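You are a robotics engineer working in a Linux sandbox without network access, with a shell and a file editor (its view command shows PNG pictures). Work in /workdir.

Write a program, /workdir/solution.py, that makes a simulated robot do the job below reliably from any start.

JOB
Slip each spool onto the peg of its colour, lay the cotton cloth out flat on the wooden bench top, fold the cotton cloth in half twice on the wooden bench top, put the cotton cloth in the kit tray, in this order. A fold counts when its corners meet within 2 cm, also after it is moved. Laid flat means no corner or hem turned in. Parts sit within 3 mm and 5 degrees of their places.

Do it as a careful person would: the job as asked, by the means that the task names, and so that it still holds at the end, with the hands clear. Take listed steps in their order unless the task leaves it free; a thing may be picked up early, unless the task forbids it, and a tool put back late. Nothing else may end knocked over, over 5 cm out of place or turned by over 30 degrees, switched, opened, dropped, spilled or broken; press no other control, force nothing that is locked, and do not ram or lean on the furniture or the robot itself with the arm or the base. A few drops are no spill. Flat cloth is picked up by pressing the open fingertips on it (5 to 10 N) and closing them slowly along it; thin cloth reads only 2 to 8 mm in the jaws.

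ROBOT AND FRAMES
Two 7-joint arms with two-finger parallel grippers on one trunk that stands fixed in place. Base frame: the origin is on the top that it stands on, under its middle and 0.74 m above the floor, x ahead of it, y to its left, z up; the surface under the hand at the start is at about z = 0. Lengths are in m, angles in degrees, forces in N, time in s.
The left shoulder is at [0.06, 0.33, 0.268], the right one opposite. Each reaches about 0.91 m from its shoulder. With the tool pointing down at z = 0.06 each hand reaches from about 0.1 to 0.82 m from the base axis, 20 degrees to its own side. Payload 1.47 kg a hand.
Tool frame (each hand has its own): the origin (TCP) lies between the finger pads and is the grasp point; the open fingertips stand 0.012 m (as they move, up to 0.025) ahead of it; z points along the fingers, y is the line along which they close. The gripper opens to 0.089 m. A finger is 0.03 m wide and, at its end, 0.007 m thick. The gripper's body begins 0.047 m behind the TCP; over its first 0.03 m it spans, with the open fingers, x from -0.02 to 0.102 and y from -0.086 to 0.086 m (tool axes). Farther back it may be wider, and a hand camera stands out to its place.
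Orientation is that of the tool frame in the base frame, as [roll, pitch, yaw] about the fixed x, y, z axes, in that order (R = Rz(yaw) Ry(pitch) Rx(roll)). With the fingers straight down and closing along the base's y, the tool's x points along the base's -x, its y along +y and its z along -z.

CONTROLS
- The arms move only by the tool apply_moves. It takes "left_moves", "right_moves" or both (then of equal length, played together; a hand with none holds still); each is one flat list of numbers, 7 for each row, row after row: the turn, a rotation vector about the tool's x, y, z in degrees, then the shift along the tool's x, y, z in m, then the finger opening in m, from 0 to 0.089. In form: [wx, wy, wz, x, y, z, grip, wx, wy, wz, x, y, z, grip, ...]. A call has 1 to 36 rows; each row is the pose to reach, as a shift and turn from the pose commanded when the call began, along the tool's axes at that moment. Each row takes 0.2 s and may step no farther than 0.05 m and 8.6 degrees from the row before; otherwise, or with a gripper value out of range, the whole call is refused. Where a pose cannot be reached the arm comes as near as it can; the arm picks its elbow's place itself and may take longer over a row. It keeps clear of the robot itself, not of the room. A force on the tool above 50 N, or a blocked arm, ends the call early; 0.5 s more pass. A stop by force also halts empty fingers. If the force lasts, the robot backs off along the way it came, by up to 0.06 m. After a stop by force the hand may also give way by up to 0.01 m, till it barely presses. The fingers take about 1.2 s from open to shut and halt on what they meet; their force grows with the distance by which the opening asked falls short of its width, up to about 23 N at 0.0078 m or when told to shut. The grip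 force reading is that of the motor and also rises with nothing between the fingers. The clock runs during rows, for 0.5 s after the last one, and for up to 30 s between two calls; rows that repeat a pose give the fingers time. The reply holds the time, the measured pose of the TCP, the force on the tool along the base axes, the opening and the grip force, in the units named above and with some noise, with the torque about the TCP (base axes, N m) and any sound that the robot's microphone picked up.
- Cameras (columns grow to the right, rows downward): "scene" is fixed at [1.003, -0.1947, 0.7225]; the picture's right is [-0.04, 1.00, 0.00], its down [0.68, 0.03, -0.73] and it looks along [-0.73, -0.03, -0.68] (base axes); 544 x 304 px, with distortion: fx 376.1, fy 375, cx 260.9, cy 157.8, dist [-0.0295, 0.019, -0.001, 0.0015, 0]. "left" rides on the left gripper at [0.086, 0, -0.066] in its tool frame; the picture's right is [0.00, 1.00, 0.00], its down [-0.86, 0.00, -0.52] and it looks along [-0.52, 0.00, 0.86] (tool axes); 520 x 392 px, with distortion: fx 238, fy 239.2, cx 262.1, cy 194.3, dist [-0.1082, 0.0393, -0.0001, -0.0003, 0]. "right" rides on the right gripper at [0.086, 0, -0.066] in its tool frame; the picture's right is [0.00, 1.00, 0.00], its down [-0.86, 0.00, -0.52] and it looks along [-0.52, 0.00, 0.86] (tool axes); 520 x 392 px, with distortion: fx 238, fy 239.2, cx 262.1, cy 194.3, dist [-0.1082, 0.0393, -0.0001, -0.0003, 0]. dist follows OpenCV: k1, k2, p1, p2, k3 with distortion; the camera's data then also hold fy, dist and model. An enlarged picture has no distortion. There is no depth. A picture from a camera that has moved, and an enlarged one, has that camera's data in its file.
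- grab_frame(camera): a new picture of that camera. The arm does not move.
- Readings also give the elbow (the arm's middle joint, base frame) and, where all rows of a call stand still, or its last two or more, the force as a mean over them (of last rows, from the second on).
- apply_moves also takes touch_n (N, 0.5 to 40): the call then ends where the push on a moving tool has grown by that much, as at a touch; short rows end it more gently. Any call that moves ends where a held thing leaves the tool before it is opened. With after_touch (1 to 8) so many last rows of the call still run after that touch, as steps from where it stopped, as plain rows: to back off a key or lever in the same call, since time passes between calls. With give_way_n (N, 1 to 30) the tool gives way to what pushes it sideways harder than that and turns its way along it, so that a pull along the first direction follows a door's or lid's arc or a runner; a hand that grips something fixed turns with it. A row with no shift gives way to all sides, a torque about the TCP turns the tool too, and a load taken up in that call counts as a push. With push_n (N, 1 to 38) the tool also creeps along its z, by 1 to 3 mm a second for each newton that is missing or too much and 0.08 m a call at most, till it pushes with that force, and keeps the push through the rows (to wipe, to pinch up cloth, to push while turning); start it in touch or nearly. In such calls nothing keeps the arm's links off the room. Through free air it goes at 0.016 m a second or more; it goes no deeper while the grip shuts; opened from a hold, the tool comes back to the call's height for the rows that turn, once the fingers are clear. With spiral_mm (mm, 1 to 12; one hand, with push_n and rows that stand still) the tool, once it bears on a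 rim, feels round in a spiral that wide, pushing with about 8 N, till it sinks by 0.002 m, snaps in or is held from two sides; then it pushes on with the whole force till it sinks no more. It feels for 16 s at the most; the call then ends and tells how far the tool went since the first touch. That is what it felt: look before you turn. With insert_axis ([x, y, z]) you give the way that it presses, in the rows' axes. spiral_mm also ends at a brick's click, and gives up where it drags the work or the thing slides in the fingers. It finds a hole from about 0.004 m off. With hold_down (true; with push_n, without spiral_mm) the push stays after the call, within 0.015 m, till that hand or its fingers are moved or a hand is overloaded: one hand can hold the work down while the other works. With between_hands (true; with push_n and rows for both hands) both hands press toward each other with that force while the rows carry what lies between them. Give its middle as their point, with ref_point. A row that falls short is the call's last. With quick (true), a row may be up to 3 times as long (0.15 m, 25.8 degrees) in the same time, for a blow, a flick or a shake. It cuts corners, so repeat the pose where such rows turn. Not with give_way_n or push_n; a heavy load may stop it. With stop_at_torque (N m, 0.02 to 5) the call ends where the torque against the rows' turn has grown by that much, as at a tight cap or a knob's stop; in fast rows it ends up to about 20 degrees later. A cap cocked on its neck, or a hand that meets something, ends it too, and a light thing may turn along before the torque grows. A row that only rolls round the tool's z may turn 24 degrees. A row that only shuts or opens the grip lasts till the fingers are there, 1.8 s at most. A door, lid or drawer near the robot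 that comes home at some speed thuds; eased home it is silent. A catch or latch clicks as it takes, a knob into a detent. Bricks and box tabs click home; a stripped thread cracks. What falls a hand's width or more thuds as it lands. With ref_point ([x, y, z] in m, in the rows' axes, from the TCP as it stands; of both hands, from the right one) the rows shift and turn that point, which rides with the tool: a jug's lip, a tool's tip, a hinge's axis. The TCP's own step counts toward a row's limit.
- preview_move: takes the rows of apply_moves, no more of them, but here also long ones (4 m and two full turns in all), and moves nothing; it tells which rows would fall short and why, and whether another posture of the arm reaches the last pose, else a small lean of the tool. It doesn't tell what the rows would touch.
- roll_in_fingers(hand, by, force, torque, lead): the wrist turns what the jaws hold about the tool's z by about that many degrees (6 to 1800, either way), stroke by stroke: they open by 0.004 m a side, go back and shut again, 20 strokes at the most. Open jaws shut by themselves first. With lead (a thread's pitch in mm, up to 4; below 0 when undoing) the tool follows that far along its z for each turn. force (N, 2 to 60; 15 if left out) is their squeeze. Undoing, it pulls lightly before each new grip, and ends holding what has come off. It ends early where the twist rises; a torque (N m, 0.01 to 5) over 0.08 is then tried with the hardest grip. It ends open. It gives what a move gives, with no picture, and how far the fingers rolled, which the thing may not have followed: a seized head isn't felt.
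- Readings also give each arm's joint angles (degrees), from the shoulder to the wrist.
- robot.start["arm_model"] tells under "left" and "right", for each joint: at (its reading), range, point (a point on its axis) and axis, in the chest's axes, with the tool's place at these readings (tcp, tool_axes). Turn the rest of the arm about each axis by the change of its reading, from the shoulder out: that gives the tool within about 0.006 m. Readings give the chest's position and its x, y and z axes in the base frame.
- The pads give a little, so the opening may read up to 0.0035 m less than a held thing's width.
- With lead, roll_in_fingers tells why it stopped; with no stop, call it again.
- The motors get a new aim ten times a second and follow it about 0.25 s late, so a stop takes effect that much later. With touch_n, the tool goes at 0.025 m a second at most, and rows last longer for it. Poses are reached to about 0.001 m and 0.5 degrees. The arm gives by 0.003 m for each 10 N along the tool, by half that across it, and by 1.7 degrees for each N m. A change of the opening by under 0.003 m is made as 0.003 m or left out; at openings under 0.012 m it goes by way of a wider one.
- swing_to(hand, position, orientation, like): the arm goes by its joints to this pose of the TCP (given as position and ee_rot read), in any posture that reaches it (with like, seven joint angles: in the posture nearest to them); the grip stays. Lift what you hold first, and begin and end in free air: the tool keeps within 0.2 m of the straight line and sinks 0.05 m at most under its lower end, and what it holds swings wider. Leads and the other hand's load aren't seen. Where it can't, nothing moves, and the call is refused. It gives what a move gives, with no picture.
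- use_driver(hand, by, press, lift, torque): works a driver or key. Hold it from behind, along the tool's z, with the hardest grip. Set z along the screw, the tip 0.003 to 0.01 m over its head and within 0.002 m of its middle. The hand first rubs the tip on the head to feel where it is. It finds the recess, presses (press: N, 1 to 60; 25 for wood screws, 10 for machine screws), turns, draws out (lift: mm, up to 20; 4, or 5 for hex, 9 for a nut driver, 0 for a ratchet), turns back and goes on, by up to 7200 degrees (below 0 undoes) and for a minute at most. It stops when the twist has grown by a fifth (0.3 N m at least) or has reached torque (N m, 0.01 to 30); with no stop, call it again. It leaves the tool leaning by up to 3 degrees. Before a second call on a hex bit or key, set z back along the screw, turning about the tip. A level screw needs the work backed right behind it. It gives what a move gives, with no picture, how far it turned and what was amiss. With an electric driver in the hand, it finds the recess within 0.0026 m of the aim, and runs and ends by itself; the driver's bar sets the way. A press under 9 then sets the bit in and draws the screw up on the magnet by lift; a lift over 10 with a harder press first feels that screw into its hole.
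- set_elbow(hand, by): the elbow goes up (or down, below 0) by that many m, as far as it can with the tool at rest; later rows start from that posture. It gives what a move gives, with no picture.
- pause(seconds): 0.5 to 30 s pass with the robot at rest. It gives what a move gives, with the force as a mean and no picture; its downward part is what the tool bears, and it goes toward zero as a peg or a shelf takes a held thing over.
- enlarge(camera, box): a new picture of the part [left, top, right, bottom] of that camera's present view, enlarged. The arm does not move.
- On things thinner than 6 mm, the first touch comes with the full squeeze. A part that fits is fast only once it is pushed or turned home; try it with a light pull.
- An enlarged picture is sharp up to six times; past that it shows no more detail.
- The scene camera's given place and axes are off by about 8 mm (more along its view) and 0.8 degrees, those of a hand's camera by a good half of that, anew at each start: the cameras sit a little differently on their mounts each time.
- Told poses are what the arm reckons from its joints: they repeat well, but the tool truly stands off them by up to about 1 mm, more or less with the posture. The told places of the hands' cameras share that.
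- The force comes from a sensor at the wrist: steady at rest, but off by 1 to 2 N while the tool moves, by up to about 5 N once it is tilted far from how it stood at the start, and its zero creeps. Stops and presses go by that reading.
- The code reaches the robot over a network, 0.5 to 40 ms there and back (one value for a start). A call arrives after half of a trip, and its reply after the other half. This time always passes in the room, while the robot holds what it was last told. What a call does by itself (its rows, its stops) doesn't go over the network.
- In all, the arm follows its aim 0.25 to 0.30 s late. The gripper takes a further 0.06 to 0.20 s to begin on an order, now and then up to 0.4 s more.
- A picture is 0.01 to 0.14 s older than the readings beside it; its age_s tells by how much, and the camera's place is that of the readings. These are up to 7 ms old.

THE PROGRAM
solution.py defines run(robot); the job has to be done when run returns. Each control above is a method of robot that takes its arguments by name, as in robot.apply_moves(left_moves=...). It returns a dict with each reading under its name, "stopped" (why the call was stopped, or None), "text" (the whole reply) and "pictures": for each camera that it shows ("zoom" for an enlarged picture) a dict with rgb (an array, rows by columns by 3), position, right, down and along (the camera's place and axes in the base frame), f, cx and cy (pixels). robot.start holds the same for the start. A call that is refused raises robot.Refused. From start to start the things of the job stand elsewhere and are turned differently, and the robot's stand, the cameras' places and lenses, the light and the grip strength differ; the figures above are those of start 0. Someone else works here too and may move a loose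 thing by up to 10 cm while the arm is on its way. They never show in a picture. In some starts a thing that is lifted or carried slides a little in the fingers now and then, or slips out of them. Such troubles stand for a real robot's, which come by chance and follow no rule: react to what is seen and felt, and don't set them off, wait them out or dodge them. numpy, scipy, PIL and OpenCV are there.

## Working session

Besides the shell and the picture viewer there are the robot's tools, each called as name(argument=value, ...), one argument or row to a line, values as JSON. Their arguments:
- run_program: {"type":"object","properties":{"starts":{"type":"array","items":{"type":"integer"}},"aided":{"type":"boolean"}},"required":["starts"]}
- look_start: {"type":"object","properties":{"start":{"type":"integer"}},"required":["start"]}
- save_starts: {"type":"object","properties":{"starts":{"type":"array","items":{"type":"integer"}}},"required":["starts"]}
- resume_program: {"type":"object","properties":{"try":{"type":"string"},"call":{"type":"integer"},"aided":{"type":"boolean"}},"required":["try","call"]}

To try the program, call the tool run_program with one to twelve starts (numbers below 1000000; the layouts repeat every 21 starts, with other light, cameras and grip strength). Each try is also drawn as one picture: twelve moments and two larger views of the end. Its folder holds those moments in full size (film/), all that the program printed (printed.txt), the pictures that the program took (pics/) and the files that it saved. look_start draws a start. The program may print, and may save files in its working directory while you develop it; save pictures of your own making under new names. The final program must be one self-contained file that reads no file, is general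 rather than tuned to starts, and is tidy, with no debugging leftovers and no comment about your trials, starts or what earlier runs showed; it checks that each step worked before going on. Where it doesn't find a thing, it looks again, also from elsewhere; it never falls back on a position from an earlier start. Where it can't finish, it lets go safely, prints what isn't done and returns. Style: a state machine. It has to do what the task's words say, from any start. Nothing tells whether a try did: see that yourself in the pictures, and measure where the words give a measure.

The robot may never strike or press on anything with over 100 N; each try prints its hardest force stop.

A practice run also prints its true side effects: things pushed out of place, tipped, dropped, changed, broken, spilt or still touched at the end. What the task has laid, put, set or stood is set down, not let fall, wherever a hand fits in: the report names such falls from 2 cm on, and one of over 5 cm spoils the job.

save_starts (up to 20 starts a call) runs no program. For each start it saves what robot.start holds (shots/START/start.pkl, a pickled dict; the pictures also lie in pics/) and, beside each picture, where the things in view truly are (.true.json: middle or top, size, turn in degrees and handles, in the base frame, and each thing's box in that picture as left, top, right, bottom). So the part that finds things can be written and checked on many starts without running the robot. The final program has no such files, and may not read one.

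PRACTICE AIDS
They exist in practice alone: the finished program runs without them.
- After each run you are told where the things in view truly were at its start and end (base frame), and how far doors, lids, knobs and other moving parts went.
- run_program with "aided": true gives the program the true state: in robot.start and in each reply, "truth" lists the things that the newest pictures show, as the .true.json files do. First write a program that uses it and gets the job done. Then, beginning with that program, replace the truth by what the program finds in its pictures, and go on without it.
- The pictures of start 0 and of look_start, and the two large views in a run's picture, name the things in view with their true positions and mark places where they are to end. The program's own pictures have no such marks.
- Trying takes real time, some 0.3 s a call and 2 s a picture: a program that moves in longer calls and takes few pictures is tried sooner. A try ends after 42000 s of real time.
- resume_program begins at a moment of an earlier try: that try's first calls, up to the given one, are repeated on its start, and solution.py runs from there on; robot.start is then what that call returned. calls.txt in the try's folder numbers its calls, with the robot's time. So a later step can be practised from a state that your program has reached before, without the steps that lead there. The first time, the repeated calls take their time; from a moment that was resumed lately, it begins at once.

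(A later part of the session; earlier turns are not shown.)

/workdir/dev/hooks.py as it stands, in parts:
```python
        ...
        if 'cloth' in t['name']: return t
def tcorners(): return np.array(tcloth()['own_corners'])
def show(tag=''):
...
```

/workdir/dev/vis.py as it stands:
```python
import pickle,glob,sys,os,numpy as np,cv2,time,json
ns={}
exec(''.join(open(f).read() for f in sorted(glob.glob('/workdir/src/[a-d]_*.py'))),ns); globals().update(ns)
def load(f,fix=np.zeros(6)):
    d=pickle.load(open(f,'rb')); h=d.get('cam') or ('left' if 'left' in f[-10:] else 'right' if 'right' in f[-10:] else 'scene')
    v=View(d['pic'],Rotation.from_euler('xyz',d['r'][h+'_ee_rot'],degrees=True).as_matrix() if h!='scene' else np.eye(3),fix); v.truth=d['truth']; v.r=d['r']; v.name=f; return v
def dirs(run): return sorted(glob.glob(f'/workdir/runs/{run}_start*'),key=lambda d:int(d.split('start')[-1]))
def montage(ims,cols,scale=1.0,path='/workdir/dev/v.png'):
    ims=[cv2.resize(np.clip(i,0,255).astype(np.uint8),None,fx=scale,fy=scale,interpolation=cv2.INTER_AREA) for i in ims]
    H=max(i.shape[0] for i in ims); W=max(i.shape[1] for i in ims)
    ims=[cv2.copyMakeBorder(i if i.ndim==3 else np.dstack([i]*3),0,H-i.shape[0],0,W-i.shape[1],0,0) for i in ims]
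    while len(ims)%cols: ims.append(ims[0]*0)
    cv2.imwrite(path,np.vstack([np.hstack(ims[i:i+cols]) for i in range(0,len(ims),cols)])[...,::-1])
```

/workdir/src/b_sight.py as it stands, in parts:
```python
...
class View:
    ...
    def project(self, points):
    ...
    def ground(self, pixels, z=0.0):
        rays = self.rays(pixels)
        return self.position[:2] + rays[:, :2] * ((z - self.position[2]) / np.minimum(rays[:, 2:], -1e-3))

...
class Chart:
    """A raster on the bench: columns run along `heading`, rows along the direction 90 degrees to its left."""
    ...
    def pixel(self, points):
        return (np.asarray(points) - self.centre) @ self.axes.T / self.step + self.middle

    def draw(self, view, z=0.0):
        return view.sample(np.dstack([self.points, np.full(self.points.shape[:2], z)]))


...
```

View /workdir/dev/v.png

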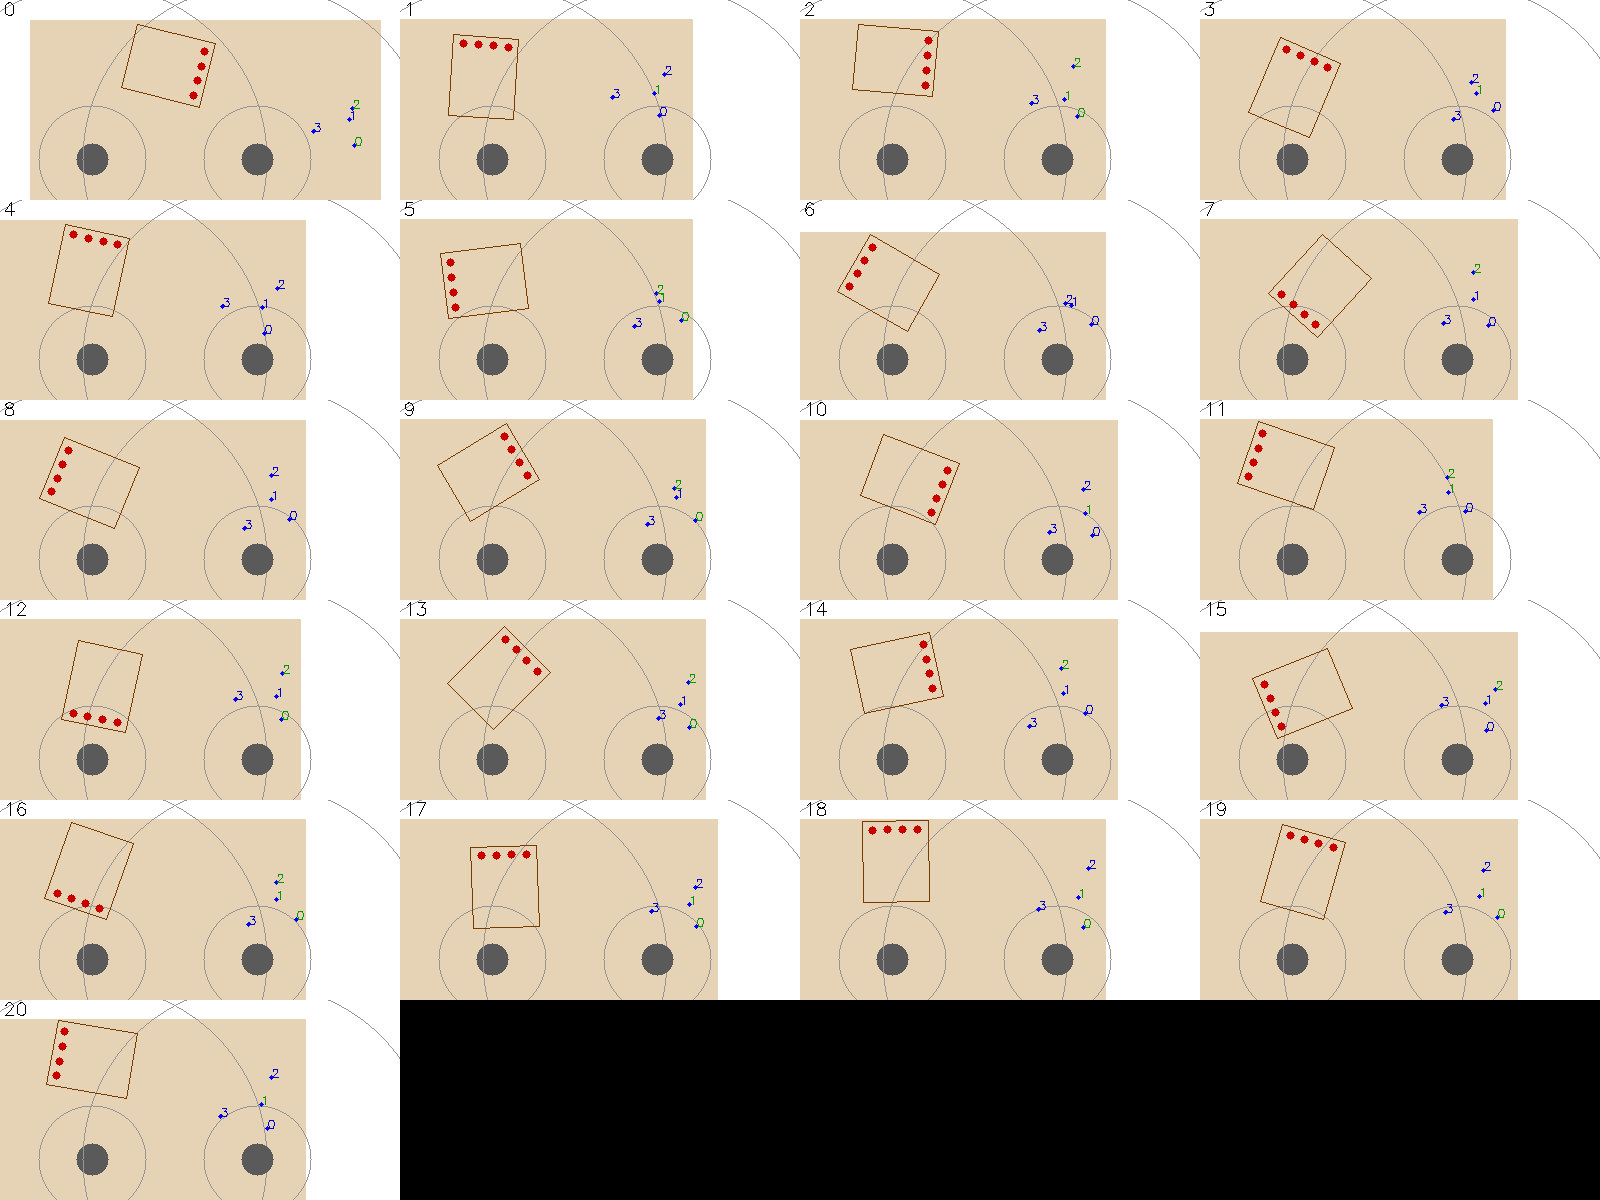

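```bash
cd /workdir && cat > dev/t1.py <<'E'
from vis import *
ims=[]
for d in dirs('008'):
    v=load(glob.glob(f'{d}/k*_heap_zright.pkl')[0]); c=[x for x in v.truth if 'cloth' in x['name']][0]
    ch=Chart(c['centre'],0.16,0.0007); rgb,_=ch.draw(v,0.003); rgb=np.ascontiguousarray(np.clip(rgb,0,255).astype(np.uint8))
    for k,q in enumerate(c['own_corners']):
        p=ch.pixel(v.ground(v.project(q),0.003)[0]).astype(int); cv2.circle(rgb,p,4,(255,0,0),1); cv2.putText(rgb,f'{k}:{q[2]*1000:.0f}',p+[5,0],0,0.45,(255,0,0),1)
    cv2.putText(rgb,d.split('start')[-1],(3,15),0,0.6,(0,0,0),1); ims.append(rgb)
montage(ims,4,1)
E
cd dev && python3 t1.py
```

```text
(no output)
```

View /workdir/dev/v.png

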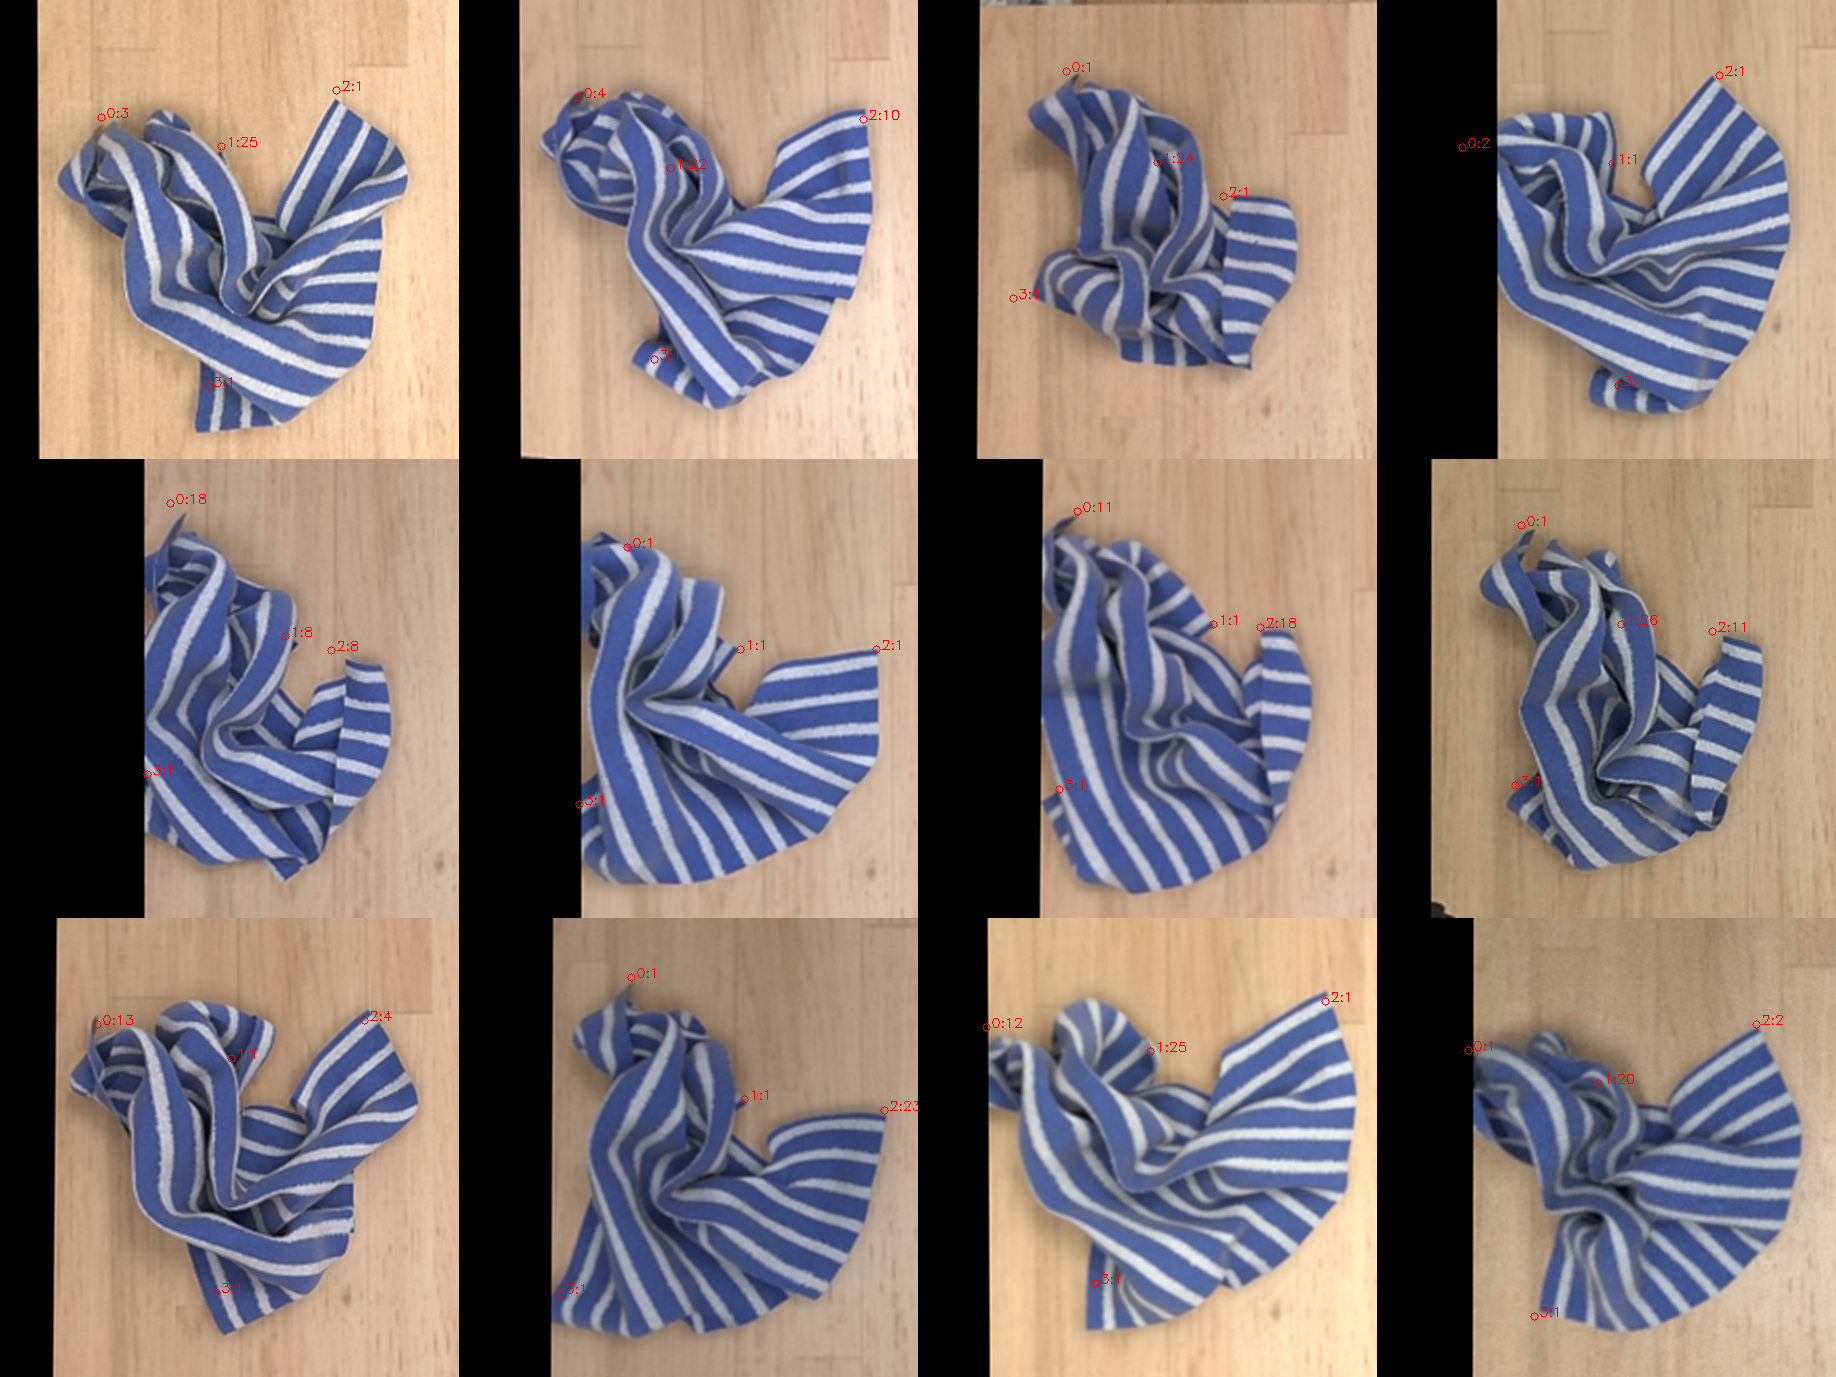

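```bash
cd /workdir && grep -h -E "span|TRUE (down|laid|flat|fold1) |TRUE laid" runs/026_start{41,62,83,104}/log.txt | cut -c1-150; grep -h span runs/02[3-6]*/log.txt | cut -c1-11 | sort | uniq -c | tr '\n' ' '; ls runs/01[1-3]*/k*.pkl | sed 's/.*k[0-9]*_//' | sort | uniq -c; sed -n 1,60p runs/026_start41/log.txt | cut -c1-190
```

```text
span 0.3342
TRUE down call 15 261,110,1 268,-237,10 566,-246,3 567,106,1 0.84 0.025
TRUE laid1s call 21 270,104,1 294,-242,10 641,-222,-6 622,119,1 0.96 0.017
TRUE flat call 21 270,104,1 294,-242,10 641,-222,-6 622,119,1 0.96 0.017
TRUE fold1 call 27 370,106,1 372,-244,12 373,-250,4 370,101,1 0.5 0.012
span 0.3353
TRUE down call 15 261,111,1 267,-236,10 564,-243,1 568,103,1 0.84 0.031
TRUE laid1s call 21 269,95,1 309,-251,10 650,-207,-13 623,121,1 0.94 0.016
span 0.2973
TRUE down call 27 268,93,9 267,-233,1 574,-255,1 578,97,1 0.85 0.03
TRUE laid2s call 31 201,81,1 220,-250,8 573,-242,1 551,110,1 0.96 0.013
TRUE flat call 31 201,81,1 220,-250,8 573,-242,1 551,110,1 0.96 0.013
TRUE fold1 call 37 366,110,1 370,-236,10 370,-243,3 367,111,1 0.5 0.01
span 0.3224
TRUE down call 15 261,111,1 266,-236,11 567,-241,1 568,98,1 0.86 0.022
TRUE laid1s call 21 269,119,1 283,-227,11 632,-233,1 625,119,1 0.99 0.011
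TRUE flat call 21 269,119,1 283,-227,11 632,-233,1 625,119,1 0.99 0.011
TRUE fold1 call 27 369,111,1 371,-238,11 370,-252,5 368,101,1 0.51 0.013
span 0.3359
TRUE down call 15 260,108,1 270,-238,10 566,-247,3 567,104,1 0.84 0.028
TRUE laid1s call 21 267,107,1 289,-238,10 640,-234,1 621,122,1 0.98 0.01
TRUE flat call 21 267,107,1 289,-238,10 640,-234,1 621,122,1 0.98 0.01
TRUE fold1 call 27 368,111,1 373,-239,12 369,-252,3 367,105,1 0.51 0.012
      1 span 0.2973       1 span 0.3137       1 span 0.3195       1 span 0.3196       1 span 0.32       1 span 0.3204       1 span 0.3209       2 span 0.3215       1 span 0.3218       1 span 0.3224       2 span 0.3226       1 span 0.3228       1 span 0.324       1 span 0.3251       1 span 0.326       1 span 0.3306       1 span 0.3313       2 span 0.3316       1 span 0.3317       2 span 0.3319       1 span 0.3327       2 span 0.3329       1 span 0.3334       3 span 0.3336       3 span 0.3339       1 span 0.334       2 span 0.3342       1 span 0.3343       2 span 0.3345       2 span 0.3347       2 span 0.3348       1 span 0.3349       3 span 0.3351       2 span 0.3353       1 span 0.3355       1 span 0.3357       1 span 0.3358       1 span 0.3359       1 span 0.3360       1 span 0.3364      12 flat_zright.pkl
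     32 fold1_zright.pkl
     31 fold2_zright.pkl
      3 fold3A_zright.pkl
      3 fold3B_zright.pkl
      3 fold3C_zright.pkl
      3 fold3D_zright.pkl
     11 fold3_zright.pkl
      3 fold4A_zright.pkl
      3 fold4B_zright.pkl
      3 fold4C_zright.pkl
      3 fold4D_zright.pkl
      3 fold5A_zright.pkl
      3 fold5B_zright.pkl
      3 fold5C_zright.pkl
      3 fold5D_zright.pkl
     45 hang_sscene.pkl
     23 laid1_zright.pkl
     12 laid1s_zright.pkl
     21 laid2_zright.pkl
     12 laid2s_zright.pkl
     17 laid3_zright.pkl
      8 laid3s_zright.pkl
     24 pinch2_rright.pkl
      3 pinch3A_rright.pkl
      3 pinch3B_rright.pkl
      3 pinch3C_rright.pkl
      3 pinch3D_rright.pkl
     11 pinch3_rright.pkl
      3 pinch4A_rright.pkl
      3 pinch4B_rright.pkl
      3 pinch4C_rright.pkl
      3 pinch4D_rright.pkl
      3 pinch5A_rright.pkl
      3 pinch5B_rright.pkl
      3 pinch5C_rright.pkl
      3 pinch5D_rright.pkl
     51 pinch_lleft.pkl
     59 pinch_rright.pkl
  [1] t=3.6 l p=[0.4001, 0.3002, 0.3002] o=[-180, 0, 0] F=[-0.1, -0.1, 0.0] w=0.0888 gf=0.1 j=[4, -27, 0, 131, 0, 76, 5]  
  [2] t=7.2 r p=[0.3995, -0.2999, 0.3001] o=[180, 0, 0] F=[0.2, -0.5, 0.2] w=0.0888 gf=0.1 j=[4, -27, 1, 131, 0, 76, 5]  
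  [3] t=8.3 l p=[0.4002, 0.2995, 0.1992] o=[-180, 0, 0] F=[0.0, 0.3, -0.3] w=0.0888 gf=0.2 j=[4, -23, 1, 144, 0, 59, 5]  
  [4] t=9.5 l p=[0.399, 0.3004, 0.3003] o=[-180, 0, 0] F=[-0.3, 0.1, -0.4] w=0.0605 gf=0.1 j=[4, -27, 1, 131, 0, 76, 5]  
  [5] t=13.8 r p=[0.3704, -0.3572, 0.0309] o=[58, 0, 0] F=[0.2, -0.2, 0.2] w=0.0497 gf=0.0 j=[-25, -4, 21, 161, 4, 23, 114]  
  [6] t=17.4 r p=[0.3715, -0.3577, 0.0258] o=[58, 0, 0] F=[-2.1, 0.6, 10.6] w=0.0019 gf=27.8 j=[-25, -3, 20, 161, 3, 22, 115] push_n=7 
  [7] t=18.4 r p=[0.3701, -0.3579, 0.0368] o=[58, 0, 0] F=[0.4, -0.4, 0.3] w=0.0019 gf=28.0 j=[-24, -6, 20, 161, 5, 24, 113]  
PINCH r 0.05 7 w0 [0.0019] [27.8] w [0.0019] [28.0]
  [8] t=19.1 r p=[0.3803, -0.363, 0.0473] o=[58, 0, 0] F=[0.4, 0.2, 0.3] w=0.0019 gf=28.2 j=[-25, -6, 20, 159, 5, 27, 113]  
  [9] t=22.0 l p=[0.3504, 0.0013, 0.2218] o=[120, 0, 0] F=[-0.3, 0.2, -0.3] w=0.0605 gf=0.0 j=[27, -6, 21, 124, 2, 61, -13]  
  [10] t=26.0 l p=[0.2518, -0.2086, 0.0311] o=[-168, 0, 0] F=[-0.1, 0.0, 0.0] w=0.0505 gf=0.1 j=[53, 36, 19, 103, -17, 43, 93]  
  [11] t=32.5 l p=[0.2522, -0.2109, 0.0246] o=[-168, 0, 0] F=[0.0, 0.7, 7.2] w=0.0024 gf=9.3 j=[54, 37, 19, 103, -17, 42, 93] push_n=7 
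  [12] t=33.5 l p=[0.2515, -0.2083, 0.0345] o=[-168, 0, 0] F=[-0.4, 0.2, -0.5] w=0.0024 gf=9.8 j=[53, 36, 19, 104, -16, 44, 93]  
PINCH l 0.05 7 w0 [0.0024] [9.3] w [0.0024] [9.8]
  [13] t=37.3 l p=[0.4005, 0.0647, 0.3748] o=[90, 0, 0] F=[0.0, 0.4, -0.5] w=0.0024 gf=9.2 j=[23, -9, 13, 102, 2, 86, -54]  
  [13] t=37.3 r p=[0.3993, -0.2033, 0.375] o=[90, 0, 0] F=[0.0, 0.0, 0.4] w=0.0019 gf=27.8 j=[-10, -24, 23, 114, 9, 88, 101]  
  [14] t=40.9 l p=[0.4006, 0.1307, 0.3753] o=[90, 0, 0] F=[-0.4, -1.1, -0.2] w=0.0024 gf=8.7 j=[21, -16, 8, 109, 2, 87, -61] touch_n=1.2 STOP row 2 (left hand): the force on the tool changed
span 0.3342
TRUE taut call 14 368,134,51 385,-190,50 404,-216,332 406,142,334 0.06 0.367
  [15] t=47.9 l p=[0.5401, 0.0961, 0.0277] o=[90, 22, 0] F=[-0.2, 0.0, 0.4] w=0.0024 gf=9.6 j=[23, 24, 1, 127, -49, 12, -19]  
  [15] t=47.9 r p=[0.5409, -0.2359, 0.0284] o=[90, 22, 0] F=[0.6, -0.3, 1.9] w=0.0019 gf=27.8 j=[-3, 20, 7, 136, -60, 4, 153]  
TRUE down call 15 261,110,1 268,-237,10 566,-246,3 567,106,1 0.84 0.025
  [16] t=50.6 l p=[0.4199, 0.0949, 0.2] o=[90, 0, 0] F=[-0.3, 0.0, 0.1] w=0.02 gf=0.0 j=[5, -6, 28, 128, 3, 58, -59]  
  [16] t=50.6 r p=[0.419, -0.2345, 0.199] o=[90, 0, 0] F=[-0.1, 0.1, -0.2] w=0.02 gf=0.0 j=[-24, -21, 36, 139, 14, 59, 93]  
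  [17] t=51.9 l p=[0.4199, 0.0946, 0.2006] o=[90, 0, 0] F=[0.3, 0.3, -0.4] w=0.02 gf=0.0 j=[25, -6, 8, 128, 1, 58, -57]  
  [18] t=53.4 r p=[0.4195, -0.2342, 0.1996] o=[90, 0, 0] F=[0.1, -0.2, 0.3] w=0.02 gf=0.1 j=[14, -17, 1, 139, 0, 58, 105]  
smooth {'left': [0.023, 0.029], 'right': [0.04, 0.005]}
  [19] t=57.3 l p=[0.5877, 0.0789, 0.0311] o=[180, 0, 0] F=[-0.1, 0.1, -0.1] w=0.0057 gf=0.0 j=[27, 36, -2, 100, 2, 43, 24]  
  [19] t=57.3 r p=[0.5762, -0.2266, 0.0309] o=[180, 0, 0] F=[0.3, 0.2, -0.4] w=0.0065 gf=0.0 j=[10, 28, 2, 115, -1, 37, 12]  
  [20] t=59.9 l p=[0.6103, 0.1057, 0.0244] o=[180, 0, 0] F=[-0.7, -2.8, 4.1] w=0.0059 gf=0.1 j=[24, 39, -2, 98, 2, 44, 20] push_n=4 
  [20] t=59.9 r p=[0.6172, -0.2196, 0.0257] o=[-180, 0, 0] F=[-0.8, 1.9, 4.0] w=0.0065 gf=0.0 j=[10, 34, 2, 105, -1, 41, 12] push_n=4 
  [21] t=62.8 l p=[0.4216, 0.1072, 0.1979] o=[180, 0, 1] F=[0.0, 0.2, -0.1] w=0.0057 gf=0.2 j=[30, -6, 2, 129, 0, 58, 32]  
  [21] t=62.8 r p=[0.4196, -0.2209, 0.1979] o=[180, 0, 0] F=[-0.1, -0.2, 0.1] w=0.0065 gf=0.1 j=[12, -16, 5, 139, 1, 57, 16]  
TRUE laid1s call 21 270,104,1 294,-242,10 641,-222,-6 622,119,1 0.96 0.017
TRUE flat call 21 270,104,1 294,-242,10 641,-222,-6 622,119,1 0.96 0.017
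  [22] t=67.4 l p=[0.4453, 0.095, 0.0305] o=[-87, 0, 0] F=[0.0, 0.0, 0.0] w=0.0448 gf=0.2 j=[29, 17, 2, 133, -1, 30, 125]  
  [22] t=67.4 r p=[0.4636, -0.2125, 0.0313] o=[-87, 0, 0] F=[0.1, 0.1, 0.2] w=0.0443 gf=0.1 j=[17, 12, 0, 139, 0, 29, -77]  
  [23] t=73.9 l p=[0.4473, 0.0935, 0.0249] o=[-87, 0, 0] F=[-0.5, 0.1, 6.9] w=0.0024 gf=6.7 j=[29, 18, 2, 133, -1, 29, 125] push_n=7 
  [23] t=73.9 r p=[0.4651, -0.2129, 0.0257] o=[-87, 0, 0] F=[-0.4, -1.5, 7.8] w=0.0024 gf=3.3 j=[16, 14, 0, 139, 0, 28, -77] push_n=7 
  [24] t=75.0 l p=[0.4457, 0.0953, 0.0355] o=[-87, 0, 0] F=[0.0, 0.1, -0.3] w=0.0024 gf=6.7 j=[29, 16, 2, 133, 0, 31, 125]  
  [24] t=75.0 r p=[0.4631, -0.2128, 0.0362] o=[-87, 0, 0] F=[0.4, 0.0, -0.3] w=0.0024 gf=3.0 j=[16, 12, 0, 139, 0, 30, -78]  
PINCH lr 0.045 7 w0 [0.0024, 0.0024] [6.7, 3.3] w [0.0024, 0.0024] [6.7, 3.0]
  [25] t=79.4 l p=[0.3025, 0.0821, 0.1941] o=[-90, 0, 0] F=[0.1, 0.2, -0.1] w=0.0024 gf=6.0 j=[34, -22, 11, 144, 4, 58, 132]  
  [25] t=79.4 r p=[0.3019, -0.2235, 0.1938] o=[-90, -11, -5] F=[-0.1, 0.0, 0.0] w=0.0024 gf=2.9 j=[19, -29, 5, 148, 2, 73, -68]  
TRUE hanging call 25 282,99,11 291,-244,12 306,-253,14 304,98,8 0.1 0.188
  [26] t=83.2 l p=[0.5384, 0.0832, 0.0284] o=[-90, -20, 0] F=[-0.3, 0.0, 0.0] w=0.0024 gf=5.8 j=[23, 41, 2, 90, 8, 67, 110]  
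  [26] t=83.2 r p=[0.538, -0.2231, 0.0276] o=[-90, -20, 0] F=[0.5, -0.1, -0.1] w=0.0024 gf=3.5 j=[12, 34, -1, 102, 5, 63, -82]  
  [27] t=85.7 l p=[0.5731, 0.0825, 0.1199] o=[-90, 0, 0] F=[-0.1, 0.5, -0.2] w=0.0205 gf=0.1 j=[28, 26, -2, 101, 1, 54, 115]  
  [27] t=85.7 r p=[0.5724, -0.2237, 0.1203] o=[-90, 0, 0] F=[0.2, 0.0, 0.0] w=0.0205 gf=0.1 j=[14, 18, -2, 113, 1, 50, -79]  
TRUE fold1 call 27 370,106,1 372,-244,12 373,-250,4 370,101,1 0.5 0.012
SPREAD fold1 10
VAR two 0.022 0.041999999999999996
  [28] t=87.6 l p=[0.4606, 0.0901, 0.1997] o=[-90, 0, 0] F=[0.2, 0.2, 0.2] w=0.0837 gf=0.0 j=[31, 1, 0, 120, 0, 58, 121]  
  [28] t=87.6 r p=[0.4604, -0.2496, 0.1996] o=[-90, 0, 0] F=[0.1, -0.5, 0.2] w=0.0837 gf=0.1 j=[13, -10, -2, 132, 0, 57, -78]  
  [29] t=89.8 r p=[0.4203, -0.1996, 0.2205] o=[-8, 0, 0] F=[0.3, -0.2, 0.2] w=0.0837 gf=0.0 j=[22, -16, -2, 135, 0, 61, -152]  
PH 0.4547188616931434 [ 0.52125 -0.071  ] [ 0.39525 -0.072  ]
  [30] t=93.3 l p=[0.5241, -0.0706, 0.0403] o=[-180, -11, 0] F=[-0.1, -0.1, -0.4] w=0.0837 gf=0.1 j=[29, 48, 13, 78, -2, 64, 40]  
  [30] t=93.3 r p=[0.3918, -0.0732, 0.0393] o=[0, 11, 0] F=[0.0, 0.0, 0.2] w=0.0837 gf=0.1 j=[25, 9, 12, 146, -27, 19, -118]  
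  [31] t=94.4 l p=[0.5241, -0.071, 0.0216] o=[-179, -11, 0] F=[0.1, 0.1, -0.1] w=0.0837 gf=0.0 j=[30, 49, 12, 79, -3, 61, 41]  
  [31] t=94.4 r p=[0.3929, -0.0712, 0.0219] o=[0, 11, 0] F=[0.2, 0.5, 0.1] w=0.0837 gf=0.1 j=[26, 12, 10, 145, -32, 17, -114]  
```

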